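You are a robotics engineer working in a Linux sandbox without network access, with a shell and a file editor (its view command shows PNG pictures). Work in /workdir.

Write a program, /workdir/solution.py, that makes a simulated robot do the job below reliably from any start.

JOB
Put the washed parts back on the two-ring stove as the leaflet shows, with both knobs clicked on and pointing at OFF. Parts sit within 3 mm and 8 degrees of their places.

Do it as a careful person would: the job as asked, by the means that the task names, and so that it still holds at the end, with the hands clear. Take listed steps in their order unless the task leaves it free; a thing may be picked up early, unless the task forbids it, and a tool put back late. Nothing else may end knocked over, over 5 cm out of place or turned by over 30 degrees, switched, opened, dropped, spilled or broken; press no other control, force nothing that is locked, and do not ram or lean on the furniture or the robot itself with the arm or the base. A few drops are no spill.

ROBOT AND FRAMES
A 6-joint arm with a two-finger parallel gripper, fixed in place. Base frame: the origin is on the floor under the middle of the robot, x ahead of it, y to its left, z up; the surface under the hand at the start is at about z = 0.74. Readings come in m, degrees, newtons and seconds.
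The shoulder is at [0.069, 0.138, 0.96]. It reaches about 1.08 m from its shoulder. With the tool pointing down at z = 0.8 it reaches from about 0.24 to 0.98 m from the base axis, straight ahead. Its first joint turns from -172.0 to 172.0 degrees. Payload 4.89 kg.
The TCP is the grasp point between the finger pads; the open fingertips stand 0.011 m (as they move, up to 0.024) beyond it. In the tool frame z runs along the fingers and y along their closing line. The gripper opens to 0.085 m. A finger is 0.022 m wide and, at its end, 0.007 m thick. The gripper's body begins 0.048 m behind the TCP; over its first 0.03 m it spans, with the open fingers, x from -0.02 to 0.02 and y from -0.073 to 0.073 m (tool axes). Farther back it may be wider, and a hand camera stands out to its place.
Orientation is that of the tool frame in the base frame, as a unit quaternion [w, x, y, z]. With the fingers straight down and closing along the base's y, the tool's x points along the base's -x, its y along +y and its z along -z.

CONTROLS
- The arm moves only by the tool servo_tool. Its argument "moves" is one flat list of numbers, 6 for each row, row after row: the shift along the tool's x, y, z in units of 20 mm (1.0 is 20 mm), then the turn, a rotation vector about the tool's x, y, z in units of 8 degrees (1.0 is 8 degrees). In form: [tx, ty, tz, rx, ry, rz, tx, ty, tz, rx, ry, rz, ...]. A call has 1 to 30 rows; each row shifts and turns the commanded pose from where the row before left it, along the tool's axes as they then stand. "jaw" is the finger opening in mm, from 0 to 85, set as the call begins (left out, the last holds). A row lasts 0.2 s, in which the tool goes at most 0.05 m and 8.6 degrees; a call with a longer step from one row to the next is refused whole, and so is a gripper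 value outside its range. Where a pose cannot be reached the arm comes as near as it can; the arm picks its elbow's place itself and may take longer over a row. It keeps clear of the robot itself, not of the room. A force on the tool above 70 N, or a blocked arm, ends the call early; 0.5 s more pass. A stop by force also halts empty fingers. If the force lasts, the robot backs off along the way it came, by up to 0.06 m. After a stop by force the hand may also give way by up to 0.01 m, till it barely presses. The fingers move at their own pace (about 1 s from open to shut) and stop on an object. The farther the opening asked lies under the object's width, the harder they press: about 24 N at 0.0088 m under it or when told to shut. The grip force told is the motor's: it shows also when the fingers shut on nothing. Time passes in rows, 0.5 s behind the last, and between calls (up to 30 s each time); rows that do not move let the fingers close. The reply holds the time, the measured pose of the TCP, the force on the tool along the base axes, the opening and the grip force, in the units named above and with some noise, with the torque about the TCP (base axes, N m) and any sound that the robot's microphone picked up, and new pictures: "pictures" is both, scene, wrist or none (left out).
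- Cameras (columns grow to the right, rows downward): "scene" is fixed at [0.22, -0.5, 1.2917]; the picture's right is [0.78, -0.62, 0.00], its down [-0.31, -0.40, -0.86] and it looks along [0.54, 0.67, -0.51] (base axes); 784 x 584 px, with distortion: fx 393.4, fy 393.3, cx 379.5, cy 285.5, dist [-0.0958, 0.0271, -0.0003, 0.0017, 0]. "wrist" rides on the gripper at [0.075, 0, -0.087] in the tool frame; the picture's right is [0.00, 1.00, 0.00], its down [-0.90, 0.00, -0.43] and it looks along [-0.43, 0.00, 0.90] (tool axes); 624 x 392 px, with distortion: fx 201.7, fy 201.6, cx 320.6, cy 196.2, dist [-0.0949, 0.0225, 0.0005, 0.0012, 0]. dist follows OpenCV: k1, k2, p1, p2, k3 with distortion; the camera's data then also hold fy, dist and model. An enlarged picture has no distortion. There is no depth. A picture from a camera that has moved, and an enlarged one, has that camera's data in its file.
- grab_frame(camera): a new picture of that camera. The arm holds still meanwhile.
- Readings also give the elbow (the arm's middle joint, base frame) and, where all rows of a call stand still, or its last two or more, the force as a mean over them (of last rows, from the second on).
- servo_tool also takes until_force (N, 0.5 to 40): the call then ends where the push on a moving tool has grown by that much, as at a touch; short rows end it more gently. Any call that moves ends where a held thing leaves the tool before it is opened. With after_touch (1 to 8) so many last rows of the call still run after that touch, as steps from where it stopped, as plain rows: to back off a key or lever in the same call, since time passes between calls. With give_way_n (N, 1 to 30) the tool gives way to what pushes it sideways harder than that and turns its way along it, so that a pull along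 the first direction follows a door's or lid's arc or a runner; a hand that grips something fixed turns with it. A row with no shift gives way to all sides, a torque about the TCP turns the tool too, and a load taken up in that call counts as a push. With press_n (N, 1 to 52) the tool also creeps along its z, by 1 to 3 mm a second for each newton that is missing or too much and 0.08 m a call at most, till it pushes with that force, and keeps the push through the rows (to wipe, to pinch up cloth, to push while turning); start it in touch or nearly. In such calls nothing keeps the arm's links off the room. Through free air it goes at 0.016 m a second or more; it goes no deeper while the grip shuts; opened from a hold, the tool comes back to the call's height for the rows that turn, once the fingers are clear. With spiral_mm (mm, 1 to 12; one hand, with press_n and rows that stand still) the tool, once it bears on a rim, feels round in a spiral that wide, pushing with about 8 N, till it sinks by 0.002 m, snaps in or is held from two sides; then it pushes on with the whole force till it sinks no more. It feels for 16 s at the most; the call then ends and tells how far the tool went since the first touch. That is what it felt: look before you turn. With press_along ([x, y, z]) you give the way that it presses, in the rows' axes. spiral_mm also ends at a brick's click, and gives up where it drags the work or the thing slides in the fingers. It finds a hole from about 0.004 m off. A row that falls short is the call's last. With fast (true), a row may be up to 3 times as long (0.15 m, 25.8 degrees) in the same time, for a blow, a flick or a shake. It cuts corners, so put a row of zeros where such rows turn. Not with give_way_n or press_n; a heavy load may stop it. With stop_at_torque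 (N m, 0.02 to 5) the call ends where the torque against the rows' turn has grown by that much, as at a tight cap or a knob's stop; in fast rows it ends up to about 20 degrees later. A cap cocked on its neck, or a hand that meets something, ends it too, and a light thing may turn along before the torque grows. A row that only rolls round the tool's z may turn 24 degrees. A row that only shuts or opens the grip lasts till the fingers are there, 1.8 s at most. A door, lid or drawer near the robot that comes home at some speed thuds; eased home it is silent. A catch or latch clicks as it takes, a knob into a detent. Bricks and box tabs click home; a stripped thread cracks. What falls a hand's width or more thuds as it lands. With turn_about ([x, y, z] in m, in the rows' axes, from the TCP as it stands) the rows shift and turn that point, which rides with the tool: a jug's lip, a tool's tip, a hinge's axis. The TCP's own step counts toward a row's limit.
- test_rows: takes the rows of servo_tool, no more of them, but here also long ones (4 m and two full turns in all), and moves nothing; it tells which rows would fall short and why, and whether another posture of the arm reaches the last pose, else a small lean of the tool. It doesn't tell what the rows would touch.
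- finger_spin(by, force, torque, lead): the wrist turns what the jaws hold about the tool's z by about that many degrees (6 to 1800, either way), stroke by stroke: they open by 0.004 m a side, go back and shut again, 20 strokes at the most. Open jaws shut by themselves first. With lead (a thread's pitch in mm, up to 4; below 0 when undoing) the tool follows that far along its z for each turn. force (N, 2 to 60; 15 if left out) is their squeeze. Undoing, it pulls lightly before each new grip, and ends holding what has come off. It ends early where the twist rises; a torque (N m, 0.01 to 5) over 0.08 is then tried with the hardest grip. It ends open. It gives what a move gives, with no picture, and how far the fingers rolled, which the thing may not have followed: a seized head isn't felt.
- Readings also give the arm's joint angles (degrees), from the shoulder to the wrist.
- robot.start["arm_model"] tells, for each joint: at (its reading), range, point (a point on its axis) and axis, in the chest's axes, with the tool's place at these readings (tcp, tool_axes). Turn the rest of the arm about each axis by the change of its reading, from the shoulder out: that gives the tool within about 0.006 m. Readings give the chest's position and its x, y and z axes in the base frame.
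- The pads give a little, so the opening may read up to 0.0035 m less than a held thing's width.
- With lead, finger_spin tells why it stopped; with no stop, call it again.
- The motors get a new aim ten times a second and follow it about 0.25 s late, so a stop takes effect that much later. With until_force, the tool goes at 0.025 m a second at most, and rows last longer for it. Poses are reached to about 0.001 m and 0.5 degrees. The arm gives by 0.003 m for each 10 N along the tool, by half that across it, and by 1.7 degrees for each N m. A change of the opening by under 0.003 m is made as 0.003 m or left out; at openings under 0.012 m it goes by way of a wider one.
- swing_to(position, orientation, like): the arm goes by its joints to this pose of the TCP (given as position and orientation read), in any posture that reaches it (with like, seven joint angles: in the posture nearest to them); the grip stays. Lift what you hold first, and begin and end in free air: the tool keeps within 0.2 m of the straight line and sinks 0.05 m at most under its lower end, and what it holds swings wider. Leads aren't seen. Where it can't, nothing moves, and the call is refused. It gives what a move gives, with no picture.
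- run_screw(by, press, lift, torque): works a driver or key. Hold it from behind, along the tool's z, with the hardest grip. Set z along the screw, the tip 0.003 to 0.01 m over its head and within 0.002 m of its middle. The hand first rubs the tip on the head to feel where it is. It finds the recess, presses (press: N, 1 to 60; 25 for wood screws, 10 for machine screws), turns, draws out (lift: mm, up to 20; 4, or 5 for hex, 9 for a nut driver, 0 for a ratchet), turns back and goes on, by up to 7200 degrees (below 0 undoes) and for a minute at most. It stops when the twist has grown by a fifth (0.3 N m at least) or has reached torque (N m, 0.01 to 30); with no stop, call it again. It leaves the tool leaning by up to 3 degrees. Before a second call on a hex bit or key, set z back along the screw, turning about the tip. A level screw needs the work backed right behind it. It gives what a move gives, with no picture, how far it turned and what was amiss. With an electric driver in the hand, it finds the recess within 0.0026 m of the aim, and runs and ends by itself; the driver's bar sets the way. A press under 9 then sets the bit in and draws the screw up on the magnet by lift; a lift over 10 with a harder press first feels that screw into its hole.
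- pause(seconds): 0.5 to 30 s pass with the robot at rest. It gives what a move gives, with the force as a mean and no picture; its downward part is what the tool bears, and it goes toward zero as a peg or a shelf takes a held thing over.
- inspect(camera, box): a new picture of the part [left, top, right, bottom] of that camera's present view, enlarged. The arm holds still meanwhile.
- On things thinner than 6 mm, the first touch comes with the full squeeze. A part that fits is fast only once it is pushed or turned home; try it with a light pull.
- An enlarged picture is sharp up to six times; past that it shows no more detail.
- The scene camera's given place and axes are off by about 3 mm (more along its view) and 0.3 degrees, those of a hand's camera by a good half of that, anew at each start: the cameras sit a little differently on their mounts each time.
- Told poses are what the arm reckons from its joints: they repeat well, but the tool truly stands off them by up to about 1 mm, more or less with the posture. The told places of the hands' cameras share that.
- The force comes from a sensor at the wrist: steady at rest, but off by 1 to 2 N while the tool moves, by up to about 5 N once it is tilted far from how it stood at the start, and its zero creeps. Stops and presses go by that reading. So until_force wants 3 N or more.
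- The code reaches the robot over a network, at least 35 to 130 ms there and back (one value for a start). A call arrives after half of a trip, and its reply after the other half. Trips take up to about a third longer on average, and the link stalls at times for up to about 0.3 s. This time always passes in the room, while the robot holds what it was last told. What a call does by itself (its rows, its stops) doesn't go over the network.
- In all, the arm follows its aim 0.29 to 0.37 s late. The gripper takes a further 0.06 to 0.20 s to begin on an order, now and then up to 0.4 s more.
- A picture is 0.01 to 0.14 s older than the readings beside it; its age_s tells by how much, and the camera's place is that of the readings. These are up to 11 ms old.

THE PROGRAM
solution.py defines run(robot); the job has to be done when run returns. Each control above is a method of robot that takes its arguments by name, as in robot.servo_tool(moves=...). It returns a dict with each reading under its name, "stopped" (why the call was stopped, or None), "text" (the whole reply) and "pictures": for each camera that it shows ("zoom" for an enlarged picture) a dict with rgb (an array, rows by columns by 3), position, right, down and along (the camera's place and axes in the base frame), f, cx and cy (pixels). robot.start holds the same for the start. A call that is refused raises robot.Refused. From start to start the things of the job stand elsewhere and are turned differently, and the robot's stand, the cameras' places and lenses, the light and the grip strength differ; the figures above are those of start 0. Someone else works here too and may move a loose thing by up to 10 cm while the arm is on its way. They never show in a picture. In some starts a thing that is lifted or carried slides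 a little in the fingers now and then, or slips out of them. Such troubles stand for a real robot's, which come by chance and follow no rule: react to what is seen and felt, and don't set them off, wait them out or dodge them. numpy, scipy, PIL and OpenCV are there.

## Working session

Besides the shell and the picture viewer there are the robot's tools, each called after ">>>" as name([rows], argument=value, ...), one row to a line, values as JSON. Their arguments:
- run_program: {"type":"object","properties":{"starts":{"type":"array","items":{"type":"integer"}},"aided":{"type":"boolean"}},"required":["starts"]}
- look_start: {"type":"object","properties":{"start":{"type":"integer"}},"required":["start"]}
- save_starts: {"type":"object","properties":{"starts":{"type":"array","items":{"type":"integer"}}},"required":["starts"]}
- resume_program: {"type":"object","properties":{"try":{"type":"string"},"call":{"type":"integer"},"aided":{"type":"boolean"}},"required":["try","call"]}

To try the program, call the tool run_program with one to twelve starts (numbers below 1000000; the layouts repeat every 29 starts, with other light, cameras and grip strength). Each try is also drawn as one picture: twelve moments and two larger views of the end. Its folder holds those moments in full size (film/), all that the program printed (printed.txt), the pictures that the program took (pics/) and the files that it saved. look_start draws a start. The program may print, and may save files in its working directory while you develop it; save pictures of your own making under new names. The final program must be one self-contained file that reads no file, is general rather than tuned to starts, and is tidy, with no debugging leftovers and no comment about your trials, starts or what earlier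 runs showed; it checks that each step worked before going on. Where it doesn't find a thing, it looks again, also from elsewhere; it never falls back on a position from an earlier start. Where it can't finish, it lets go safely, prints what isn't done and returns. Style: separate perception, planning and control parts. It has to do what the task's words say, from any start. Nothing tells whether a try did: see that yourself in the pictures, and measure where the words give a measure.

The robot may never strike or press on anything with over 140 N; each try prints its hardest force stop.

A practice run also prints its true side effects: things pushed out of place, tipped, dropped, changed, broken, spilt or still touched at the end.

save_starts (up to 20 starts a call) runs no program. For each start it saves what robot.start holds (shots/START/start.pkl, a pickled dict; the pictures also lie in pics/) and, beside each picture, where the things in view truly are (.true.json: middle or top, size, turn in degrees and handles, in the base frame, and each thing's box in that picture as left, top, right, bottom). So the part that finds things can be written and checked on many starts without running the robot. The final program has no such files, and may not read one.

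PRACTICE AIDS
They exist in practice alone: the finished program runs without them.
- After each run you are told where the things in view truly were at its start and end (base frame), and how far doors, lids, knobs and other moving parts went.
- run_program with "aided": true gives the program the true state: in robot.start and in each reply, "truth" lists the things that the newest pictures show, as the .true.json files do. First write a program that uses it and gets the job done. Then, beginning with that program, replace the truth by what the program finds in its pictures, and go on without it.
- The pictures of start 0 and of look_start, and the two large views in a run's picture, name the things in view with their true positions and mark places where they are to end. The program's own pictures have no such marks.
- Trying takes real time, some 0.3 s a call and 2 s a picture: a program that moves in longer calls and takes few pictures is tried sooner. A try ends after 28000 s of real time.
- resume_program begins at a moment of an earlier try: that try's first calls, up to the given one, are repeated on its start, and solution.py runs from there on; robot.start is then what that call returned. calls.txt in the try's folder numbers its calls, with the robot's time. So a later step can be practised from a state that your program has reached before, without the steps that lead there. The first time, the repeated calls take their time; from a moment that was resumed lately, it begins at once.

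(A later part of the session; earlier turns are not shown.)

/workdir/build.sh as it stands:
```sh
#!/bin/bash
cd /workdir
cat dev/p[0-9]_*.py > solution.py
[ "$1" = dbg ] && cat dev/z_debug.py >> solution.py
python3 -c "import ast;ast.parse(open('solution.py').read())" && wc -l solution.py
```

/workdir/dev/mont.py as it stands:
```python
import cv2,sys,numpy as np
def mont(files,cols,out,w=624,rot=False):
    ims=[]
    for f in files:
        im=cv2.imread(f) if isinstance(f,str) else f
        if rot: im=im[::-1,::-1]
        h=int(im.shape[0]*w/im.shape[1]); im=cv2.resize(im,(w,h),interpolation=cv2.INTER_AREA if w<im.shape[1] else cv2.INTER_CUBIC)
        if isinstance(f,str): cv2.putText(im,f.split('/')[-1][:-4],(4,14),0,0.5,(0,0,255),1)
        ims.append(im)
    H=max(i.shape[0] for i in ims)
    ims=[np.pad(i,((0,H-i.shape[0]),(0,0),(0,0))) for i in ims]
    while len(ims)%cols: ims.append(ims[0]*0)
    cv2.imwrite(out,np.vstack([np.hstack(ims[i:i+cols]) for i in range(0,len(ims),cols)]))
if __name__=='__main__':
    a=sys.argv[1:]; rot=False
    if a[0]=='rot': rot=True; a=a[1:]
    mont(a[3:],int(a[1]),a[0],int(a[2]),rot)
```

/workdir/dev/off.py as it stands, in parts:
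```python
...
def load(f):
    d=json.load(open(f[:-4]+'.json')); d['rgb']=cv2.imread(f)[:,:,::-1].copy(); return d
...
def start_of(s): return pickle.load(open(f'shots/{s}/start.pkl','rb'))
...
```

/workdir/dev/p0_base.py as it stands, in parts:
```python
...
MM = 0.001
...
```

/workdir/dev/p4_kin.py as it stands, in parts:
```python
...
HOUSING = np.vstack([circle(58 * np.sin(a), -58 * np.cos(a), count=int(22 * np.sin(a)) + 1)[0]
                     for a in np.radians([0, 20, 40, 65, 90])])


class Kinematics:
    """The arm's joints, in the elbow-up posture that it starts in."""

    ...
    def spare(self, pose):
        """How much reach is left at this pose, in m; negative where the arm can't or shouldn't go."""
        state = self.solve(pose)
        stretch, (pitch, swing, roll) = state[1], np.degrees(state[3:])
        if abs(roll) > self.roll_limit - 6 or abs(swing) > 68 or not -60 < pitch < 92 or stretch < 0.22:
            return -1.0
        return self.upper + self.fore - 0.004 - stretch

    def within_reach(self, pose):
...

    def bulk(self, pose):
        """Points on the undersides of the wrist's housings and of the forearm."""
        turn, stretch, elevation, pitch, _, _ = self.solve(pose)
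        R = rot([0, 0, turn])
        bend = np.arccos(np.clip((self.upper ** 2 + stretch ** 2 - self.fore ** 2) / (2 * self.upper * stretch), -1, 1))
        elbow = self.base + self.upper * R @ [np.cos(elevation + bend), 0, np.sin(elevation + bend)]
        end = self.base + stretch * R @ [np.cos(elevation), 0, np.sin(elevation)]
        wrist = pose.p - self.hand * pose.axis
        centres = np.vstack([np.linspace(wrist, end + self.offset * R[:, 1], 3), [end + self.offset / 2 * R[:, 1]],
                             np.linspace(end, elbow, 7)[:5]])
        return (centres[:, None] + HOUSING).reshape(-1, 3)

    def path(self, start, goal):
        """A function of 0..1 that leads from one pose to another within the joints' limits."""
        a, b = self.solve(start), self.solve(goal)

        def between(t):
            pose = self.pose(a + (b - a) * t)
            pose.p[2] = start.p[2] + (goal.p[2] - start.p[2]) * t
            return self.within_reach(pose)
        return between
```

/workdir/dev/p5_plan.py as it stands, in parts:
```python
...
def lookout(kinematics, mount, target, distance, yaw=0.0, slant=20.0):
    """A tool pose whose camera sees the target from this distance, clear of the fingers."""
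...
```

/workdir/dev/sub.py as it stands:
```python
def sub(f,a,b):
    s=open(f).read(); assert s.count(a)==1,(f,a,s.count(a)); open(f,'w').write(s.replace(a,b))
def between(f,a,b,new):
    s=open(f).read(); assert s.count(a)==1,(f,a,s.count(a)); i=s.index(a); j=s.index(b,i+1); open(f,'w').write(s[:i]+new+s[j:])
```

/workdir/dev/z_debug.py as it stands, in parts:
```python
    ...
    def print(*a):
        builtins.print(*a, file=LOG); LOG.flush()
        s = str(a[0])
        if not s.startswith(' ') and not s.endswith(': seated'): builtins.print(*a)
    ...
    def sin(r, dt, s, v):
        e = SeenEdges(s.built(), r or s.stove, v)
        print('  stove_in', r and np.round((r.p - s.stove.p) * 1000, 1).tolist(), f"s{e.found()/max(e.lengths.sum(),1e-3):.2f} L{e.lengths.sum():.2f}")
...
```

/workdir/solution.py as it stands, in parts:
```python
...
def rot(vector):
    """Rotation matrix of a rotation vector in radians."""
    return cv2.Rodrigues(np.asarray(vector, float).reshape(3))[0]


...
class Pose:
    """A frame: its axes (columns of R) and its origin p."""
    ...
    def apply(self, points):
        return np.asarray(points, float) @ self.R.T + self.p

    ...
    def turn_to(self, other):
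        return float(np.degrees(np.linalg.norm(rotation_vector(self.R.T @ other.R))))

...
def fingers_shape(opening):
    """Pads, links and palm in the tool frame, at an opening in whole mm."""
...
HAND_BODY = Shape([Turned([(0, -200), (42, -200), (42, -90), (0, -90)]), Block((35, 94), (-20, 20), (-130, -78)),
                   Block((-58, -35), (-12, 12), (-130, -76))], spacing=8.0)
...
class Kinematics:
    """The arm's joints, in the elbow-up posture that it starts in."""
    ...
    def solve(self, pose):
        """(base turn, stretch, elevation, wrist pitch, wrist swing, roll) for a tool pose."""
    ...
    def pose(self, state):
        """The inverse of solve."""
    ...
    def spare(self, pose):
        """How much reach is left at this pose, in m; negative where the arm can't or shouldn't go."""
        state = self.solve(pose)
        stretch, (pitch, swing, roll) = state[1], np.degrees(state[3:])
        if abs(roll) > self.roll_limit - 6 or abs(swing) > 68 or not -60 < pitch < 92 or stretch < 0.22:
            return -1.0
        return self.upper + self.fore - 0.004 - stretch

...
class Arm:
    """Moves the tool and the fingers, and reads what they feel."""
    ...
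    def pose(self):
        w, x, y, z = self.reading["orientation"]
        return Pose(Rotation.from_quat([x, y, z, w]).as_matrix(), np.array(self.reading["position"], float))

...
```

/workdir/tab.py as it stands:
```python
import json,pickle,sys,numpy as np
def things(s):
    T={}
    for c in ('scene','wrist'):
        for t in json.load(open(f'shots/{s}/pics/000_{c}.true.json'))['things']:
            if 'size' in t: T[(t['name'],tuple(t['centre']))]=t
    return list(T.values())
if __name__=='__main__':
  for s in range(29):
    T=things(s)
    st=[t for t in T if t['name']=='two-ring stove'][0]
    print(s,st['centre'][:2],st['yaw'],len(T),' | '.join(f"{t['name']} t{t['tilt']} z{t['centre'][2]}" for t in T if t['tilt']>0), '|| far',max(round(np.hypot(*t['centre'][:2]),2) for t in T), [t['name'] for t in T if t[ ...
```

View /workdir/runs/021_start301/film.png

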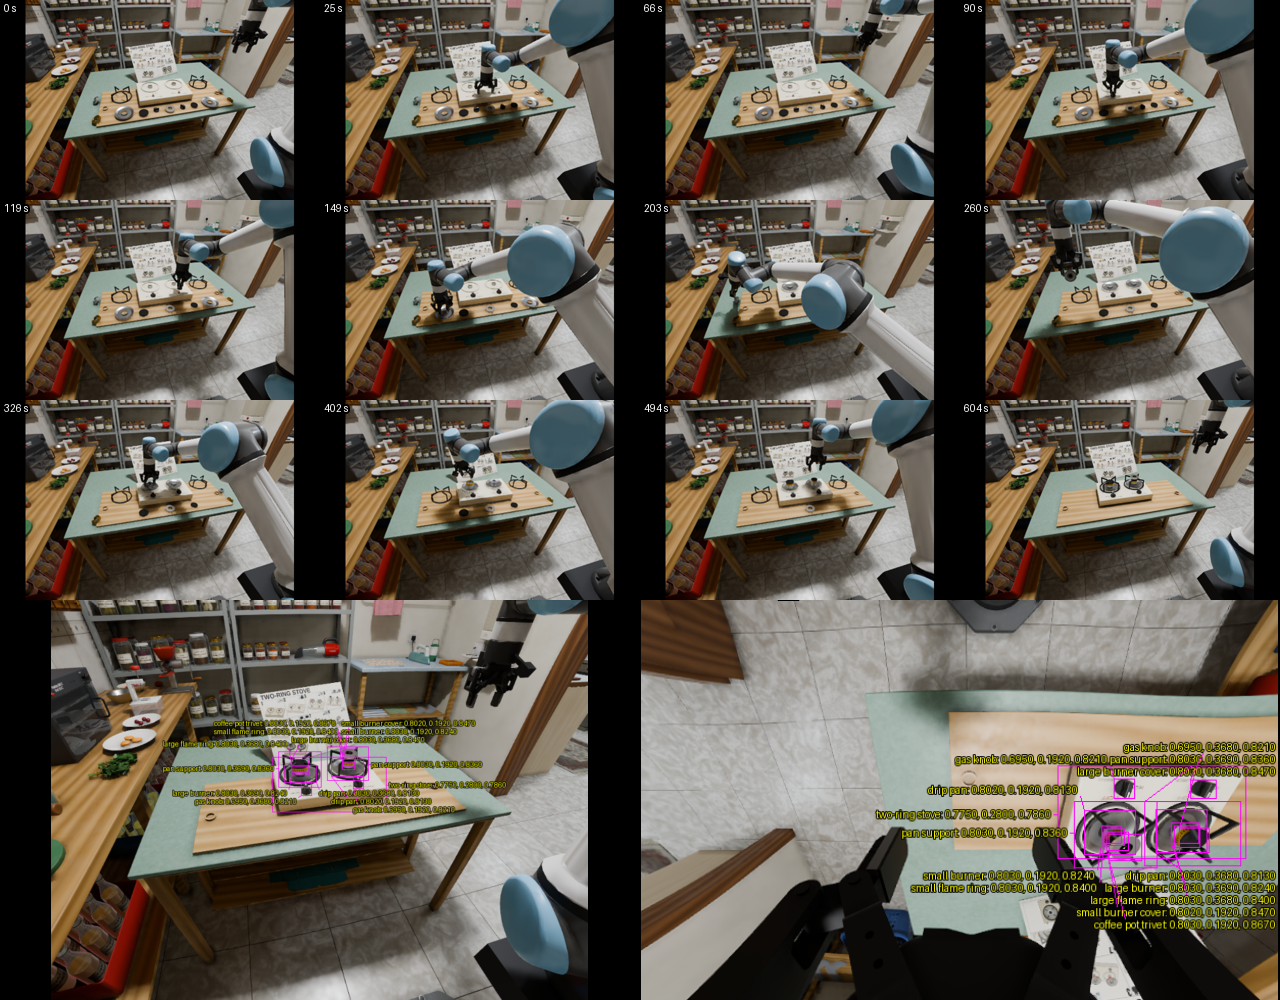

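```bash
cd /workdir && ./build.sh dbg && cat >> solution.py <<'E'


def _short():
    orig = Arm._run
    def run_(s, rows, goal, **k):
        start = s.pose
        r = orig(s, rows, goal, **k)
        if goal is not None and r and np.linalg.norm(s.pose.p - goal.p) > 0.003:
            kin = Kinematics(s.robot.start)
            print('  SHORT', s.reading['time'], 'from', np.round(start.p*1000).tolist(), 'goal', np.round(goal.p*1000).tolist(), 'got', np.round(s.pose.p*1000).tolist(), 'turn', round(s.pose.turn_to(goal),1), 'spare', round(kin.spare(goal),4), 'state', np.round(kin.solve(goal),3).tolist(), 'joints', s.reading['joint angles'], 'force', s.reading['force'], '\n   ', s.reading['text'][:500].replace('\n',' | '))
        return r
    Arm._run = run_


_short()
E
```

```text
2075 solution.py
```

>>> run_program(starts=[301], aided=true)

```text
start 301: the program ran to its end; ended at 602 s after 374 calls; force stops 0; side effects: none; picture: runs/022_start301/film.png
truly, at the start (base frame, m): two-ring stove middle [0.775, 0.28, 0.786], turned -90.0 degrees; drip pan middle [0.63, 0.56, 0.758], turned -90.0 degrees; large burner middle [0.792, 0.746, 0.759], turned 158.0 degrees; large flame ring middle [0.608, 0.723, 0.758], turned 78.0 degrees; large burner cover middle [0.605, 0.445, 0.758], turned -90.0 degrees; pan support middle [0.805, 0.575, 0.781], turned -101.0 degrees; drip pan middle [0.612, -0.006, 0.758], turned -15.0 degrees; small burner middle [0.7, -0.155, 0.768], turned 6.0 degrees; small flame ring middle [0.608, -0.17, 0.755], turned 159.0 degrees; small burner cover middle [0.605, 0.115, 0.758], turned -90.0 degrees; pan support middle [0.85, -0.039, 0.781], turned -16.0 degrees; coffee pot trivet middle [0.605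, 0.28, 0.759], turned -90.0 degrees; gas knob middle [0.616, 0.365, 0.763], turned -175.0 degrees; gas knob middle [0.605, 0.195, 0.763], turned -65.0 degrees
truly, at the end (base frame, m): two-ring stove middle [0.775, 0.28, 0.786], turned -90.0 degrees; drip pan middle [0.803, 0.368, 0.813], turned -105.0 degrees; large burner middle [0.803, 0.368, 0.824], turned 37.0 degrees; large flame ring middle [0.803, 0.367, 0.84], turned 39.0 degrees; large burner cover middle [0.802, 0.367, 0.847], turned -106.0 degrees; pan support middle [0.803, 0.368, 0.836], turned -90.0 degrees; drip pan middle [0.803, 0.193, 0.813], turned 0.0 degrees; small burner middle [0.803, 0.192, 0.824], turned 37.0 degrees; small flame ring middle [0.803, 0.193, 0.84], turned -151.0 degrees; small burner cover middle [0.803, 0.193, 0.847], turned -83.0 degrees; pan support middle [0.803, 0.192, 0.836], turned 0.0 degrees; coffee pot trivet middle [0.803, 0.192, 0.867], turned -105.0 degrees; gas knob middle [0.695, 0.368, 0.821], turned -90.0 degrees; gas knob middle [0.695, 0.192, 0.821], turned -90.0 degrees
truly, parts that move: churn crank turns from 0 (shut) to 360 (open) degrees: 0 at the start, 0 to 0 on the way, 0 at the end
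left large burner: the arm fell short of its aim
left large burner: the arm fell short of its aim
All parts are back on the stove.
```

```bash
cd /workdir && cp dev/final_v1.py solution.py && awk '/right drip pan: seated/,/left large burner: seated/' runs/022_start301/log.txt | cut -c1-620; grep -n "heard" runs/022_start301/log.txt | cut -c1-260
```

```text
right drip pan: seated
  pick large burner l65 d1.0 a7 g9 w56 st32 yaw-100 1.1s
    . 196s {'jaw': 74.0}  [] [803.4, 192.0, 904.2] [0.3, 0.1, -0.4] w 0.0741
  review pic23 large burner [791.9, 744.2, 759.6] t44 n3 s0.83 f0.91 m286 TRUE-EST [0.1, 1.8, -0.6] t43 y158.0 moved 1.5/0.5
  pick large burner l65 d2.0 a7 g9 w56 st32 yaw-101 0.5s
    . 212s {'jaw': 0.0}  [] [782.9, 736.0, 776.5] [-0.8, 0.1, -0.4] w 0.0555
  SHORT 223.6 from [782.0, 736.0, 865.0] goal [624.0, 569.0, 864.0] got [630.0, 575.0, 865.0] turn 10.8 spare 0.144 state [0.894, 0.669, -0.037, 0.316, -1.11, -1.921] joints [50.8, 58.6, 0.0, 68.8, 145.6, 151.4, -99.8] force [1.7, -0.9, -1.7] 
    time: 223.6 | position: [0.6301, 0.5746, 0.8647] | orientation: [0.085, 0.801, -0.294, 0.515] | force: [1.7, -0.9, -1.7] | moment: [-0.1, 0.03, 0.02] | width: 0.0555 | grip_force: 24.3 | joint angles: [50.8, 58.6, 0.0, 68.8, 145.6, 151.4, -99.8] | elbow: [0.284, 0.2849, 1.1821] | out of reach, approached as far as the arm can: row 7 (row 7: the arm would meet the robot's body; short by 0.003 m and 3.0 degrees) | joints allow a turn about the tool's z of: [140.0, 0.0] | chest position: [-0.0001, -0.0001, 0.96] | chest a
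  SHORT 225.2 from [630.0, 575.0, 865.0] goal [624.0, 569.0, 795.0] got [634.0, 585.0, 796.0] turn 10.8 spare 0.1379 state [0.894, 0.675, -0.14, 0.316, -1.11, -1.921] joints [51.1, 66.3, 0.0, 64.8, 149.9, 151.7, -100.1] force [1.2, -1.2, -1.3] 
    time: 225.2 | position: [0.6339, 0.5854, 0.7961] | orientation: [0.082, 0.8, -0.292, 0.518] | force: [1.2, -1.2, -1.3] | moment: [-0.05, 0.05, 0.07] | width: 0.0555 | grip_force: 24.8 | joint angles: [51.1, 66.3, 0.0, 64.8, 149.9, 151.7, -100.1] | elbow: [0.2992, 0.307, 1.1313] | joints allow a turn about the tool's z of: [140.0, 0.0] | chest position: [-0.0001, -0.0001, 0.96] | chest axes: [[1.0, 0.0, 0.0], [0.0, 1.0, 0.0], [0.0, 0.0, 1.0]]
left large burner: the arm fell short of its aim
  review pic24 large flame ring [608.9, 722.1, 758.1] t26 n2 s0.74 f1.00 m209 TRUE-EST [-0.9, 0.9, -0.1] t26 y78.0 moved 0.3/0.5
  review pic24 large cover [605.6, 443.6, 758.4] t0 n3 s0.86 f0.77 m152 TRUE-EST [-0.6, 1.4, -0.4] t0 y-90.0 moved 0.1/0.0
  SHORT 240.7 from [632.0, 587.0, 1035.0] goal [624.0, 569.0, 864.0] got [630.0, 572.0, 871.0] turn 6.7 spare 0.144 state [0.894, 0.669, -0.038, 0.316, -1.11, -1.921] joints [50.6, 57.7, 0.0, 68.6, 142.6, 151.0, -102.6] force [1.6, -1.4, -1.1] 
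    time: 240.7 | position: [0.6302, 0.5725, 0.8706] | orientation: [0.11, 0.813, -0.267, 0.505] | force: [1.6, -1.4, -1.1] | moment: [-0.02, 0.1, 0.07] | width: 0.0555 | grip_force: 24.4 | joint angles: [50.6, 57.7, 0.0, 68.6, 142.6, 151.0, -102.6] | elbow: [0.2822, 0.2822, 1.187] | out of reach, approached as far as the arm can: row 23 (row 23: the arm would meet the robot's body; short by 0.006 m and 4.0 degrees) | joints allow a turn about the tool's z of: [140.0, 0.0] | chest position: [-0.0001, -0.0001, 0.96] | chest
  SHORT 242.2 from [630.0, 572.0, 871.0] goal [624.0, 569.0, 795.0] got [631.0, 579.0, 802.0] turn 6.8 spare 0.1379 state [0.894, 0.675, -0.14, 0.316, -1.11, -1.921] joints [50.9, 64.5, 0.0, 66.1, 146.5, 151.0, -102.1] force [1.3, -1.0, -1.1] 
    time: 242.2 | position: [0.6313, 0.5792, 0.8024] | orientation: [0.11, 0.813, -0.268, 0.505] | force: [1.3, -1.0, -1.1] | moment: [-0.05, 0.06, 0.06] | width: 0.0555 | grip_force: 24.3 | joint angles: [50.9, 64.5, 0.0, 66.1, 146.5, 151.0, -102.1] | elbow: [0.2969, 0.3019, 1.143] | joints allow a turn about the tool's z of: [140.0, 0.0] | chest position: [-0.0001, -0.0001, 0.96] | chest axes: [[1.0, 0.0, 0.0], [0.0, 1.0, 0.0], [0.0, 0.0, 1.0]]
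  held pic25 s0.78 f0.96 m300 d [0.2, 0.1, 0.2] [-0.0, 0.2, -0.1] t6  TRUE-EST [1.0, -0.9, 0.1] t6 y54.0
  SHORT 246.5 from [630.0, 580.0, 842.0] goal [624.0, 570.0, 842.0] got [630.0, 580.0, 841.0] turn 6.7 spare 0.1429 state [0.894, 0.67, -0.069, 0.315, -1.106, -1.919] joints [50.9, 60.9, 0.0, 66.8, 143.5, 151.0, -101.9] force [1.3, -1.4, -1.9] 
    time: 246.5 | position: [0.6304, 0.5795, 0.8413] | orientation: [0.11, 0.813, -0.268, 0.504] | force: [1.3, -1.4, -1.9] | moment: [-0.07, 0.0, 0.07] | width: 0.0555 | grip_force: 25.2 | joint angles: [50.9, 60.9, 0.0, 66.8, 143.5, 151.0, -101.9] | elbow: [0.2889, 0.2929, 1.167] | out of reach, approached as far as the arm can: row 2 (row 2: the arm would meet the robot's body; short by 0.006 m and 3.0 degrees) | joints allow a turn about the tool's z of: [140.0, 0.0] | chest position: [-0.0001, -0.0001, 0.96] | chest a
  SHORT 248.0 from [630.0, 580.0, 841.0] goal [624.0, 570.0, 795.0] got [631.0, 584.0, 795.0] turn 6.4 spare 0.1381 state [0.894, 0.675, -0.138, 0.315, -1.106, -1.919] joints [51.1, 65.6, 0.0, 65.1, 146.9, 150.9, -102.5] force [1.5, -1.3, -1.4] 
    time: 248.0 | position: [0.6312, 0.5842, 0.7948] | orientation: [0.109, 0.814, -0.265, 0.505] | force: [1.5, -1.3, -1.4] | moment: [-0.04, 0.05, 0.07] | width: 0.0555 | grip_force: 24.3 | joint angles: [51.1, 65.6, 0.0, 65.1, 146.9, 150.9, -102.5] | elbow: [0.298, 0.3059, 1.1361] | joints allow a turn about the tool's z of: [140.0, 0.0] | chest position: [-0.0001, -0.0001, 0.96] | chest axes: [[1.0, 0.0, 0.0], [0.0, 1.0, 0.0], [0.0, 0.0, 1.0]]
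left large burner: the arm fell short of its aim
  review pic26 large flame ring [608.9, 722.2, 758.1] t26 n3 s0.77 f1.00 m226 TRUE-EST [-0.9, 0.8, -0.1] t26 y78.0 moved 0.0/0.1
  review pic26 large cover [605.7, 443.5, 758.4] t0 n3 s0.85 f0.75 m145 TRUE-EST [-0.7, 1.5, -0.4] t0 y-90.0 moved 0.1/0.0
  SHORT 263.6 from [628.0, 585.0, 1036.0] goal [624.0, 570.0, 864.0] got [628.0, 572.0, 870.0] turn 5.6 spare 0.1441 state [0.894, 0.669, -0.036, 0.315, -1.106, -1.919] joints [50.7, 57.6, 0.0, 69.5, 144.8, 150.8, -105.0] force [1.7, -1.1, -0.8] 
    time: 263.6 | position: [0.6283, 0.5721, 0.8695] | orientation: [0.109, 0.816, -0.256, 0.506] | force: [1.7, -1.1, -0.8] | moment: [-0.02, 0.13, 0.03] | width: 0.0555 | grip_force: 24.9 | joint angles: [50.7, 57.6, 0.0, 69.5, 144.8, 150.8, -105.0] | elbow: [0.2822, 0.282, 1.188] | out of reach, approached as far as the arm can: row 23 (row 23: the arm would meet the robot's body; short by 0.005 m and 3.0 degrees) | joints allow a turn about the tool's z of: [170.0, -20.0] | chest position: [-0.0001, -0.0001, 0.96] | ch
  SHORT 265.1 from [628.0, 572.0, 870.0] goal [624.0, 570.0, 795.0] got [630.0, 578.0, 800.0] turn 5.6 spare 0.1381 state [0.894, 0.675, -0.138, 0.315, -1.106, -1.919] joints [50.9, 64.5, 0.0, 67.0, 148.8, 150.9, -104.4] force [1.3, -1.5, -1.5] 
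    time: 265.1 | position: [0.6295, 0.5781, 0.8005] | orientation: [0.11, 0.816, -0.257, 0.506] | force: [1.3, -1.5, -1.5] | moment: [-0.04, 0.03, 0.1] | width: 0.0555 | grip_force: 24.8 | joint angles: [50.9, 64.5, 0.0, 67.0, 148.8, 150.9, -104.4] | elbow: [0.2961, 0.3019, 1.143] | joints allow a turn about the tool's z of: [280.0, -20.0] | chest position: [-0.0001, -0.0001, 0.96] | chest axes: [[1.0, 0.0, 0.0], [0.0, 1.0, 0.0], [0.0, 0.0, 1.0]]
  held pic27 s0.79 f0.95 m307 d [-0.3, -0.2, 0.1] [-0.0, 0.0, -0.1] t5  TRUE-EST [1.6, -0.2, 0.3] t5 y55.0
  SHORT 269.4 from [629.0, 578.0, 842.0] goal [624.0, 569.0, 842.0] got [629.0, 578.0, 842.0] turn 5.5 spare 0.1433 state [0.894, 0.67, -0.069, 0.316, -1.106, -1.919] joints [50.9, 60.6, 0.0, 67.9, 145.8, 150.9, -104.4] force [1.4, -1.2, -1.7] 
    time: 269.4 | position: [0.6291, 0.578, 0.8421] | orientation: [0.109, 0.816, -0.256, 0.506] | force: [1.4, -1.2, -1.7] | moment: [-0.07, 0.0, 0.06] | width: 0.0555 | grip_force: 24.7 | joint angles: [50.9, 60.6, 0.0, 67.9, 145.8, 150.9, -104.4] | elbow: [0.288, 0.292, 1.169] | out of reach, approached as far as the arm can: row 2 (row 2: the arm would meet the robot's body; short by 0.005 m and 3.0 degrees) | joints allow a turn about the tool's z of: [140.0, 0.0] | chest position: [-0.0001, -0.0001, 0.96] | chest axe
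  SHORT 271.0 from [629.0, 578.0, 842.0] goal [624.0, 569.0, 795.0] got [629.0, 583.0, 796.0] turn 5.5 spare 0.1384 state [0.894, 0.675, -0.138, 0.316, -1.106, -1.919] joints [51.1, 65.2, 0.0, 66.0, 148.2, 151.0, -104.0] force [1.1, -1.1, -0.6] 
    time: 271.0 | position: [0.6288, 0.5826, 0.7963] | orientation: [0.11, 0.816, -0.257, 0.506] | force: [1.1, -1.1, -0.6] | moment: [0.0, 0.11, 0.08] | width: 0.0555 | grip_force: 24.5 | joint angles: [51.1, 65.2, 0.0, 66.0, 148.2, 151.0, -104.0] | elbow: [0.297, 0.3049, 1.138] | joints allow a turn about the tool's z of: [140.0, 0.0] | chest position: [-0.0001, -0.0001, 0.96] | chest axes: [[1.0, 0.0, 0.0], [0.0, 1.0, 0.0], [0.0, 0.0, 1.0]]
    . 274s {'until_force': 3.5} stopped in row 14: touch [] [629.2, 584.4, 776.7] [1.4, -1.6, 0.1] w 0.0555
    . 276s {'jaw': 74.0}  [] [631.0, 584.3, 772.8] [8.5, 8.5, -15.7] w 0.0735
  SHORT 275.6 from [629.0, 584.0, 777.0] goal [629.0, 584.0, 777.0] got [631.0, 584.0, 773.0] turn 1.1 spare 0.1235 state [0.894, 0.689, -0.146, 0.296, -1.065, -1.815] joints [51.2, 68.2, 0.0, 64.2, 149.4, 151.8, -103.3] force [8.5, 8.5, -15.7] 
    time: 275.6 | position: [0.631, 0.5843, 0.7728] | orientation: [0.109, 0.811, -0.262, 0.512] | force: [8.5, 8.5, -15.7] | mean force: [5.73, 1.15, -4.88] | moment: [-0.2, -1.22, -0.74] | width: 0.0735 | grip_force: 0.0 | joint angles: [51.2, 68.2, 0.0, 64.2, 149.4, 151.8, -103.3] | elbow: [0.302, 0.3121, 1.118] | joints allow a turn about the tool's z of: [130.0, -70.0] | chest position: [-0.0001, -0.0001, 0.96] | chest axes: [[1.0, 0.0, 0.0], [0.0, 1.0, 0.0], [0.0, 0.0, 1.0]]
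  SHORT 277.2 from [631.0, 584.0, 773.0] goal [629.0, 584.0, 837.0] got [634.0, 584.0, 836.0] turn 0.9 spare 0.1297 state [0.894, 0.683, -0.058, 0.296, -1.065, -1.815] joints [51.0, 62.2, 0.0, 65.2, 143.1, 151.5, -102.8] force [8.4, -2.1, -10.4] 
    time: 277.2 | position: [0.6338, 0.584, 0.8364] | orientation: [0.115, 0.814, -0.261, 0.507] | force: [8.4, -2.1, -10.4] | moment: [0.22, -0.63, 0.29] | width: 0.0732 | grip_force: 0.0 | joint angles: [51.0, 62.2, 0.0, 65.2, 143.1, 151.5, -102.8] | elbow: [0.2911, 0.2971, 1.1589] | joints allow a turn about the tool's z of: [130.0, -70.0] | chest position: [0.0001, -0.0002, 0.96] | chest axes: [[1.0, 0.0, -0.0002], [0.0, 1.0, 0.0002], [0.0002, -0.0002, 1.0]]
  review pic28 large cover [605.3, 443.7, 758.4] t0 n3 s0.88 f1.00 m224 TRUE-EST [-0.3, 1.3, -0.4] t0 y-90.0 moved 0.5/0.0
  review pic28 LOST large burner s0.10 f0.97 m-232
  discover pic28 th=False 0.3s missing [] suspects [] 
      + large burner [648.2, 574.2, 767.9] t0 n1 s0.78 f0.98 m346 TRUE-EST [-0.2, 0.8, 0.1] t0 y53.0
  stove_in [0.3, -0.4, -0.3] s0.84 L3.74
  stove_in [0.3, -0.3, -0.3] s0.83 L3.16
  seen pic29 left drip pan ('drip pan [803.3, 366.5, 812.7] t1 n1 s0.89 f1.00 m611 TRUE-EST [-0.3, 1.5, 0.3] t0 y-105.0', [0.5, 1.0])
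  stove_in [0.5, 0.3, -0.0] s0.84 L3.69
  stove_in [0.5, 0.3, 0.1] s0.84 L3.11
  seen pic30 right drip pan ('drip pan [803.2, 191.6, 813.0] t1 n1 s0.89 f1.00 m629 TRUE-EST [-0.2, 1.4, -0.0] t0 y0.0', [0.3, 1.2])
  pick large burner l0 d10.0 a0 g9 w56 st0 yaw34 0.5s
  review pic31 large burner [648.4, 574.4, 768.0] t0 n2 s0.86 f0.97 m403 TRUE-EST [-0.4, 0.6, -0.0] t0 y53.0 moved 0.3/0.0
  pick large burner l0 d10.0 a0 g9 w56 st0 yaw37 0.5s
    . 310s {'jaw': 0.0}  [] [648.6, 574.1, 783.8] [0.0, 0.1, 2.7] w 0.0555
  held pic32 s0.74 f1.00 m268 d [-0.5, -0.8, -0.3] [-0.3, -0.4, -0.0] t0  TRUE-EST [-1.2, 0.1, -0.4] t0 y37.0
  stove_in [0.2, -0.1, 0.5] s0.73 L0.97
  lower goal [802.9, 367.6, 839.9]
    . 323s {'until_force': 4} stopped in row 12: touch [] [802.8, 367.5, 839.4] [0.0, 0.3, 0.5] w 0.0555
    . 324s {'jaw': 74.0}  [] [802.8, 367.5, 839.4] [0.0, 0.1, 0.3] w 0.0744
  stove_in [0.5, -0.0, 0.7] s0.73 L1.28
  seen pic33 left large burner ('large burner [803.6, 367.1, 824.6] t0 n1 s0.77 f1.00 m332 TRUE-EST [-0.6, 0.9, -0.6] t0 y37.0', [0.3, 0.4])
left large burner: seated
27:    . 91s {'press_n': 22}  ['heard: snap'] [695.1, 367.9, 847.3] [-5.6, -2.1, 22.2] w 0.012
42:    . 126s {'press_n': 22}  ['heard: snap'] [695.4, 192.1, 842.7] [-5.5, -0.8, 22.1] w 0.012
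```

```bash
cd /workdir && ls shots | head -3 && cat > /tmp/selfc.py <<'E'
import pickle, numpy as np
exec(open('/workdir/solution.py').read())
start=pickle.load(open('/workdir/shots/11/start.pkl','rb'))
k=Kinematics(start)
print(k.base,k.upper,k.fore,k.offset,k.link,k.hand)
def P(p,q): return Pose(Rotation.from_quat([*q[1:],q[0]]).as_matrix(),np.array(p))
def seg(pts,a,b):
    t=np.clip((pts-a)@(b-a)/((b-a)@(b-a)),0,1); return np.linalg.norm(pts-a-np.outer(t,b-a),axis=1)
def dists(pose,opening):
    turn,stretch,elev,pitch,_,_=k.solve(pose); R=rot([0,0,turn])
    bend=np.arccos(np.clip((k.upper**2+stretch**2-k.fore**2)/(2*k.upper*stretch),-1,1))
    elbow=k.base+k.upper*R@[np.cos(elev+bend),0,np.sin(elev+bend)]
    end=k.base+stretch*R@[np.cos(elev),0,np.sin(elev)]
    out={}
    body=HAND_BODY.skin
    for nm,loc in (('fing',fingers_shape(opening).skin),('cam',body[body[:,0]>0.043]),('body',body[np.hypot(*body[:,:2].T)<0.043])):
        pts=pose.apply(loc)
        d1=seg(pts,end,elbow); d2=seg(pts,end-0.04*R[:,1],end+0.05*R[:,1])
        out[nm]=(round(d1.min()*1000),round(d2.min()*1000),np.round(loc[d2.argmin()]*1000).tolist())
    return out
for p,q,o in (([0.6301,0.5746,0.8647],[0.085,0.801,-0.294,0.515],55),([0.6302,0.5725,0.8706],[0.11,0.813,-0.267,0.505],55),([0.6288,0.5826,0.7963],[0.11,0.816,-0.257,0.506],55),([0.6288,0.5826,0.7963],[0.11,0.816,-0.257,0.506],74),([0.631,0.5843,0.7728],[0.109,0.811,-0.262,0.512],74),([0.6338,0.584,0.8364],[0.115,0.814,-0.261,0.507],73)):
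    pose=P(p,q); print(np.round(np.degrees(k.solve(pose)[3:]),1),o,dists(pose,o))
print('swing: min over roll, pitch')
for swing in range(-70,1,5):
    row=[]
    for pitch in (-55,-30,0,30,60,90):
        m=[]
        for roll in range(-180,180,15):
            d=dists(k.pose([0.3,0.65,-0.1,*np.radians([pitch,swing,roll])]),85)
            m.append((min(d['fing'][:2]),min(d['cam'][:2])))
        row.append(tuple(np.min(m,axis=0).tolist()))
    print(swing,row)
E
python3 /tmp/selfc.py
```

```text
0
1
10
[5.99e-02 8.80e-05 9.60e-01] 0.42502151709183555 0.39197932999191426 0.1340019653600784 0.09998112399524078 0.24200236999609478
[ 18.2 -61.4 -99.8] 55 {'fing': (67, 62, [20.0, 69.0, -78.0]), 'cam': (90, 89, [50.0, 20.0, -130.0]), 'body': (77, 66, [10.0, 41.0, -169.0])}
[  16.4  -61.  -102.7] 55 {'fing': (67, 62, [20.0, 69.0, -78.0]), 'cam': (92, 92, [50.0, 20.0, -130.0]), 'body': (78, 66, [10.0, 41.0, -169.0])}
[  16.8  -61.  -103.8] 55 {'fing': (67, 61, [20.0, 69.0, -78.0]), 'cam': (93, 93, [50.0, 20.0, -130.0]), 'body': (78, 66, [10.0, 41.0, -169.0])}
[  16.8  -61.  -103.8] 74 {'fing': (65, 59, [20.0, 72.0, -78.0]), 'cam': (93, 93, [50.0, 20.0, -130.0]), 'body': (78, 66, [10.0, 41.0, -169.0])}
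[  16.9  -61.8 -103.1] 74 {'fing': (63, 57, [20.0, 72.0, -78.0]), 'cam': (92, 92, [50.0, 20.0, -130.0]), 'body': (77, 66, [10.0, 41.0, -169.0])}
[  15.8  -61.4 -102.9] 73 {'fing': (64, 58, [20.0, 72.0, -78.0]), 'cam': (92, 92, [50.0, 20.0, -130.0]), 'body': (77, 66, [10.0, 41.0, -169.0])}
swing: min over roll, pitch
-70 [(39, 13), (39, 13), (39, 13), (39, 13), (39, 13), (39, 6)]
-65 [(48, 16), (48, 16), (48, 16), (48, 16), (48, 16), (48, 13)]
-60 [(57, 22), (57, 22), (57, 22), (57, 22), (57, 22), (57, 21)]
-55 [(67, 29), (67, 29), (67, 29), (67, 29), (67, 29), (67, 29)]
-50 [(78, 37), (78, 37), (78, 37), (78, 37), (78, 37), (78, 37)]
-45 [(90, 44), (90, 44), (90, 44), (90, 44), (90, 44), (90, 44)]
-40 [(102, 53), (102, 53), (102, 53), (102, 53), (102, 53), (102, 53)]
-35 [(113, 62), (113, 62), (113, 62), (113, 62), (113, 62), (113, 62)]
-30 [(124, 71), (124, 71), (124, 71), (124, 71), (124, 71), (124, 71)]
-25 [(134, 80), (134, 80), (134, 80), (134, 80), (134, 80), (134, 80)]
-20 [(143, 88), (143, 88), (143, 88), (143, 88), (143, 88), (143, 88)]
-15 [(151, 96), (151, 96), (151, 96), (151, 96), (151, 96), (151, 96)]
-10 [(159, 103), (159, 103), (159, 103), (159, 103), (159, 103), (159, 103)]
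-5 [(166, 110), (166, 110), (166, 110), (166, 110), (166, 110), (166, 110)]
0 [(173, 117), (173, 117), (173, 117), (173, 117), (173, 117), (173, 117)]
```

```bash
cd /workdir && python3 - <<'E'
exec(open('dev/sub.py').read())
f='dev/p4_kin.py'
sub(f,'''                     for a in np.radians([0, 20, 40, 65, 90])])
''','''                     for a in np.radians([0, 20, 40, 65, 90])])
# What stands out farthest from the hand, in the tool frame: the knuckles of the open fingers, and the camera.
HAND_CORNERS = MM * np.array([*itertools.product((-20, 20), (-75, 75), (-78, -46)),
                              *itertools.product((94,), (-20, 0, 20), (-130, -104, -78))])
''')
sub(f,'''        if abs(roll) > self.roll_limit - 6 or abs(swing) > 68 or not -60 < pitch < 92 or stretch < 0.22:
            return -1.0
        return self.upper + self.fore - 0.004 - stretch
''','''        if abs(roll) > self.roll_limit - 6 or not -58 < swing < 68 or not -60 < pitch < 92 or stretch < 0.22:
            return -1.0
        return -1.0 if swing < -20 and self.meets_itself(pose) else self.upper + self.fore - 0.004 - stretch

    def meets_itself(self, pose):
        """Whether the hand, swung in under the forearm, comes close to the housing at its end."""
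        _, end, side = self._forearm(pose)
        off = pose.apply(HAND_CORNERS) - end
        return np.linalg.norm(off - np.outer(np.clip(off @ side, -0.05, 0.05), side), axis=1).min() < 0.074
''')
between(f,'    def bulk(self, pose):','    def path(self','''    def bulk(self, pose):
        """Points on the undersides of the wrist's housings and of the forearm."""
        elbow, end, side = self._forearm(pose)
        wrist = pose.p - self.hand * pose.axis
        centres = np.vstack([np.linspace(wrist, end + self.offset * side, 3), [end + self.offset / 2 * side],
                             np.linspace(end, elbow, 7)[:5]])
        return (centres[:, None] + HOUSING).reshape(-1, 3)

''')
s=open(f).read().rstrip('\n')+'''

    def _forearm(self, pose):
        """The elbow, the forearm's far end, and the direction of the joints there."""
        turn, stretch, elevation = self.solve(pose)[:3]
        R = rot([0, 0, turn])
        bend = np.arccos(np.clip((self.upper ** 2 + stretch ** 2 - self.fore ** 2) / (2 * self.upper * stretch), -1, 1))
        elbow = self.base + self.upper * R @ [np.cos(elevation + bend), 0, np.sin(elevation + bend)]
        return elbow, self.base + stretch * R @ [np.cos(elevation), 0, np.sin(elevation)], R[:, 1]
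'''
open(f,'w').write(s)
E
./build.sh; sed -n 45,105p dev/p4_kin.py; cat dev/t_plan2.py; cat dev/t_plan3.py; cat dev/off.py
```

```text
2013 solution.py
                         np.arctan2(link[2], link @ out), np.arcsin(np.clip(z @ side, -1, 1)), roll])

    def pose(self, state):
        """The inverse of solve."""
        turn, stretch, elevation, pitch, swing, roll = state
        R = rot([0, 0, turn]) @ rot([0, -pitch, 0])
        arm = np.array([stretch * np.cos(elevation), self.offset, stretch * np.sin(elevation)])
        wrist = self.base + rot([0, 0, turn]) @ arm + self.link * R[:, 0]
        R = R @ rot([swing, 0, 0]) @ TOOL_DOWN @ rot([0, 0, roll])
        return Pose(R, wrist + self.hand * R[:, 2])

    def spare(self, pose):
        """How much reach is left at this pose, in m; negative where the arm can't or shouldn't go."""
        state = self.solve(pose)
        stretch, (pitch, swing, roll) = state[1], np.degrees(state[3:])
        if abs(roll) > self.roll_limit - 6 or not -58 < swing < 68 or not -60 < pitch < 92 or stretch < 0.22:
            return -1.0
        return -1.0 if swing < -20 and self.meets_itself(pose) else self.upper + self.fore - 0.004 - stretch

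    def meets_itself(self, pose):
        """Whether the hand, swung in under the forearm, comes close to the housing at its end."""
        _, end, side = self._forearm(pose)
        off = pose.apply(HAND_CORNERS) - end
        return np.linalg.norm(off - np.outer(np.clip(off @ side, -0.05, 0.05), side), axis=1).min() < 0.074

    def within_reach(self, pose):
        """The pose, drawn in towards the robot as far as need be."""
        inward = unit((self.base - pose.p) * [1, 1, 0])
        for _ in range(3):
            pose = pose.shifted(inward * max(0.0, self.solve(pose)[1] - self.upper - self.fore + 0.004))
        return pose

    def bulk(self, pose):
        """Points on the undersides of the wrist's housings and of the forearm."""
        elbow, end, side = self._forearm(pose)
        wrist = pose.p - self.hand * pose.axis
        centres = np.vstack([np.linspace(wrist, end + self.offset * side, 3), [end + self.offset / 2 * side],
                             np.linspace(end, elbow, 7)[:5]])
        return (centres[:, None] + HOUSING).reshape(-1, 3)

    def path(self, start, goal):
        """A function of 0..1 that leads from one pose to another within the joints' limits."""
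        a, b = self.solve(start), self.solve(goal)

        def between(t):
            pose = self.pose(a + (b - a) * t)
            pose.p[2] = start.p[2] + (goal.p[2] - start.p[2]) * t
            return self.within_reach(pose)
        return between

    def _forearm(self, pose):
        """The elbow, the forearm's far end, and the direction of the joints there."""
        turn, stretch, elevation = self.solve(pose)[:3]
        R = rot([0, 0, turn])
        bend = np.arccos(np.clip((self.upper ** 2 + stretch ** 2 - self.fore ** 2) / (2 * self.upper * stretch), -1, 1))
        elbow = self.base + self.upper * R @ [np.cos(elevation + bend), 0, np.sin(elevation + bend)]
        return elbow, self.base + stretch * R @ [np.cos(elevation), 0, np.sin(elevation)], R[:, 1]
__name__='x'
exec(open('dev/t_plan.py').read())
for s in map(int,sys.argv[1:]):
    sc,T=true_scene(s); st=start_of(s)
    for t in T:
        if t['name'] in NAMES:
            K=NAMES[t['name']]; C=np.array(t['centre'])
            yaw=t['yaw']+(90 if K is KNOB else 45)
            R=rot_z(yaw)
            if t['tilt']:
                d=sc.stove.local(C); az=heading([0,d[1]]) if abs(d[1])>0.42 else 180
                R=rot_z(az)@rot_y(t['tilt'])
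            sc.parts.append(Part(K,Pose(R,C-R@K.shape.middle),[]))
            p=sc.parts[-1]
            if not t['tilt']: p.pose=p.pose.raised((0.752 if p.pose.p[2]>0.746 else 0.74)-p.pose.p[2])
    print(s,' | '.join(simulate(sc,Kinematics(st),pose_of(st),False)).replace('flame ','').replace('left ','').replace('right ',''),flush=True)
__name__='x'
exec(open('dev/t_plan.py').read())
# one part fallen in some attitude on the free board; everything before its seat is seated
def rest(sc,K,R,xy):
    p=Pose(R,np.r_[sc.stove.apply([*xy,0])[:2],0.9]-R@K.shape.middle)
    return p.raised(-sc.fixed.clearance(p.apply(K.shape.skin)))
CASES=[(LARGE_COVER,180,0),(SMALL_COVER,180,0),(TRIVET,180,0)]
s=int(sys.argv[1]); st=start_of(s); kin=Kinematics(st)
for K,tilt,spin in CASES:
  for xy,az in (((-0.08,0.31),30),):
    sc,T=true_scene(s); seat=[x for x in SEATS if x.kind is K][0]
    for x in SEATS[:SEATS.index(seat)]: sc.parts.append(Part(x.kind,sc.stove@x.pose,[],x))
    if K.shape.radius>0.05 and xy[0]<-0.1: continue
    part=Part(K,rest(sc,K,rot_z(az)@rot_y(tilt)@rot_z(spin),xy),[]); sc.parts.append(part)
    pl=Planner(sc,kin); tool=pose_of(st); out=[]
    for attempt in range(4):
        t=time.time(); pk=pl.pick_for_seat(part,seat,tool); direct=bool(pk); pk=pk or pl.pick_for_turning(part,tool); dt=time.time()-t
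        if not pk: out.append(f'NO PICK {dt:.0f}s'); break
        h=pk.hold; out.append(f"(t{part.pose.tilt:.0f}) w{h.grip.width} l{h.lean} d{h.depth} a{h.aside} g{h.gap} st{180-pk.tool.tilt:.0f} {dt:.0f}s")
        if direct: out.append('SEAT'); break
        sc.parts.remove(part); p=pl.setting_down(K,h,h.tool.inverse()); part.pose=p; sc.parts.append(part); tool=p@h.tool
        out.append(f'-> {np.round(sc.stove.local(p.p)[:2],2)} t{p.tilt:.0f} st{180-tool.tilt:.0f}')
        if K.shape.middle[2]*2<K.shape.radius or K is SUPPORT:
            R=rot_between(p.axis,UP if p.tilt<85 else -UP)@p.R; part.pose=rest(sc,K,R,sc.stove.local(part.middle)[:2])
    print(K.name,tilt,spin,xy,' '.join(out),flush=True)
import json,glob,sys,time,pickle,os
os.environ.setdefault('OMP_NUM_THREADS','1'); os.environ.setdefault('OPENBLAS_NUM_THREADS','1')
sys.path.insert(0,'dev'); sys.path.insert(0,'.')
exec(''.join(open(f).read() for f in sorted(glob.glob('dev/p[0-9]_*.py'))))
from mont import mont
from tab import things as true_things
def load(f):
    d=json.load(open(f[:-4]+'.json')); d['rgb']=cv2.imread(f)[:,:,::-1].copy(); return d
def draw(view,items,labels=None,im=None):
    im=np.ascontiguousarray(view.rgb[:,:,::-1]).copy() if im is None else im
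    for n,(shape,pose) in enumerate(items):
        e=SeenEdges(shape,pose,view)
        for u in view.project(e.points):
            cv2.circle(im,(int(round(u[0]*16)),int(round(u[1]*16))),12,(255,0,255),-1,cv2.LINE_AA,4)
        if labels and len(e.index): cv2.putText(im,labels[n],tuple(int(x) for x in view.project(pose.p)),0,0.5,(0,0,255),1)
    return im
def start_of(s): return pickle.load(open(f'shots/{s}/start.pkl','rb'))
def pose_of(reading):
    w, x, y, z = reading["orientation"]
    return Pose(Rotation.from_quat([x, y, z, w]).as_matrix(), np.array(reading["position"], float))
_s=start_of(0); MOUNT=pose_of(_s).inverse()@camera_of(_s['pictures']['wrist'])
def wrist_view(f,corr=None,opening=85):
    v=View(load(f),corr)
    tool=View(load(f)).told@MOUNT.inverse()
    v.in_the_way=[(fingers_shape(opening),tool)]
    return v
NAMES={'drip pan':PAN,'large burner':LARGE_BURNER,'small burner':SMALL_BURNER,'large flame ring':LARGE_RING,'small flame ring':SMALL_RING,'large burner cover':LARGE_COVER,'small burner cover':SMALL_COVER,'pan support':SUPPORT,'coffee pot trivet':TRIVET,'gas knob':KNOB}
def run_pics(d): return [None]+[f for f in sorted(glob.glob(f'runs/{d}/pics/*.png')) if '/000_' not in f]
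def setup(s, seated=0, drop=()):
    """scene of the latest run of start s with the first `seated` seats filled; kinds in drop lose one loose part"""
    d=s if isinstance(s,str) else sorted(glob.glob(f'runs/*_start{s}'))[-1][5:]; P=run_pics(d); cf=f'/tmp/set_{d}.pkl'
    if not os.path.exists(cf):
        S=find_stove(STOVE,wrist_view(P[1])); V=[wrist_view(f) for f in P[2:5]]
        S,c=align_with_camera(STOVE,Pose(S.R,np.r_[S.p[:2],0.8067]),V)
        sc=Scene(S); sc.discover([wrist_view(f,c) for f in P[5:10]])
        pickle.dump([(S.R,S.p),(c.R,c.p),[(KINDS.index(p.kind),p.pose.R,p.pose.p) for p in sc.parts]],open(cf,'wb'))
    S,c,parts=pickle.load(open(cf,'rb')); S,c=Pose(*S),Pose(*c); sc=Scene(S)
    sc.parts=[Part(KINDS[k],Pose(R,p),[]) for k,R,p in parts]
    for n,seat in enumerate(SEATS[:seated+len(drop)] if drop is True else SEATS[:seated]+[SEATS[i] for i in drop]):
        t=S@seat.pose; L=sc.loose(seat.kind)
        if L: sc.parts.remove(min(L,key=lambda p:np.linalg.norm(p.middle-t.p)))
        if n<seated: sc.parts.append(Part(seat.kind,t,[],seat))
    return P,c,sc
def dsc(p,v=None):
    e=Evidence(p.kind,p.pose,v or p.views); return f"{p.kind.name} {np.round(p.middle*1000,1).tolist()} t{p.pose.tilt:.0f} s{e.share:.2f} f{e.finish:.2f} m{e.merit*1000:.0f}"
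```

```bash
cd /workdir && python3 - <<'E'
exec(open('dev/off.py').read())
k=Kinematics(start_of(11))
for roll in range(-165,166,15):
    lim=[s for s in range(-70,0) if k.spare(k.pose([0.3,0.65,-0.1,*np.radians([18,s,roll])]))>0][0]
    print((roll,lim),end=' ')
print()
# lookouts used by the job
bad=0
for x in (0.5,0.65,0.8,0.95):
  for y in (-0.45,-0.2,0.1,0.4,0.75):
    for d,yaw,sl in ((0.33,-70,35),(0.33,70,35),(0.33,0,42),(0.42,0,20),(0.24,60,30),(0.27,45,20),(0.27,-45,20),(0.36,50,12),(0.36,-50,12),(0.24,0,10)):
        p=lookout(k,MOUNT,np.array([x,y,0.78]),d,yaw,sl)
        st=np.degrees(k.solve(p)[3:])
        if k.spare(p)<0 or st[1]<-28: print(x,y,d,yaw,sl,round(k.spare(p),3),np.round(st))
E
(python3 dev/t_plan2.py $(seq 0 14) > /tmp/a.txt 2>&1 & python3 dev/t_plan2.py $(seq 15 28) > /tmp/b.txt 2>&1; wait); cat /tmp/a.txt /tmp/b.txt | python3 -c "
import sys
for l in sys.stdin:
    parts=l.split('|'); print(parts[0].split()[0], len(parts), [p.strip() for p in parts if '->' in p or 'NO' in p or 'FAIL' in p.upper() or 'burner' in p])
" | cut -c1-260
```

```text
(-165, -54) (-150, -51) (-135, -53) (-120, -51) (-105, -53) (-90, -57) (-75, -32) (-60, -28) (-45, -28) (-30, -28) (-15, -31) (0, -39) (15, -51) (30, -51) (45, -53) (60, -51) (75, -53) (90, -57) (105, -58) (120, -57) (135, -57) (150, -57) (165, -57) 
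0 3 ['0 large burner(t2) l-10 d6.0 a0 g9 st9 0.9s']
1 1 []
2 2 []
3 1 []
4 1 []
5 3 ['5 large burner(t43) l-50 d10.0 a0 g9 st10 0.1s']
6 2 ['6 large burner(t0) l-10 d10.0 a0 g9 st10 0.3s', 'small burner(t56) l-20 d7.0 a0 g9 st36 0.3s']
7 2 ['7 large burner(t2) l-10 d6.0 a0 g9 st9 0.3s', 'small burner(t56) l-20 d7.0 a0 g9 st36 0.3s']
8 2 ['8 large burner(t1) l-15 d9.0 a0 g9 st14 0.3s']
9 2 ['9 large burner(t0) l-5 d10.0 a0 g9 st5 0.3s']
10 2 ['10 large burner(t2) l-5 d10.0 a0 g9 st3 0.4s', 'small burner(t56) l-20 d7.0 a0 g9 st36 0.4s']
11 7 ['large burner(t43) l75 d8.0 a0 g9 st36 0.9s STAGE', '-> [-0.12 -0.29 -0.05] t10 st65', 'large burner(t10) l5 d10.0 a0 g9 st5 0.5s']
12 2 ['12 large burner(t0) l-5 d10.0 a0 g9 st5 0.3s']
13 2 ['13 large burner(t0) l-20 d10.0 a0 g9 st20 0.2s']
14 1 ['14 large burner(t1) l-20 d4.0 a0 g9 st19 0.2s']
15 3 ['large burner(t0) l-15 d7.0 a0 g9 st15 0.8s']
16 1 []
17 6 ['17 small burner(t180) l-125 d5.0 a-4 g9 st55 8.9s STAGE', '-> [-0.14 -0.28 -0.04] t70 st55', 'small burner(t70) l-25 d6.0 a0 g9 st45 0.3s']
18 3 ['18 large burner(t2) l-25 d3.0 a0 g9 st24 0.3s']
19 1 []
20 1 []
21 1 ['21 large burner(t0) l-5 d10.0 a0 g9 st5 0.4s']
22 1 ['22 large burner(t0) l-10 d10.0 a0 g9 st10 0.3s']
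23 3 ['large burner(t1) l-10 d10.0 a0 g9 st9 0.3s', 'small burner(t56) l-20 d7.0 a0 g9 st36 0.4s']
24 1 []
25 3 ['25 large burner(t43) l30 d10.0 a0 g9 st14 0.2s']
26 4 ['large burner(t0) l-5 d10.0 a0 g9 st5 0.3s', 'small burner(t56) l-20 d7.0 a0 g9 st36 0.4s']
27 3 ['27 large burner(t3) l-35 d5.0 a4 g9 st33 0.3s']
28 2 ['28 large burner(t2) l-40 d1.0 a0 g9 st38 0.2s']
```

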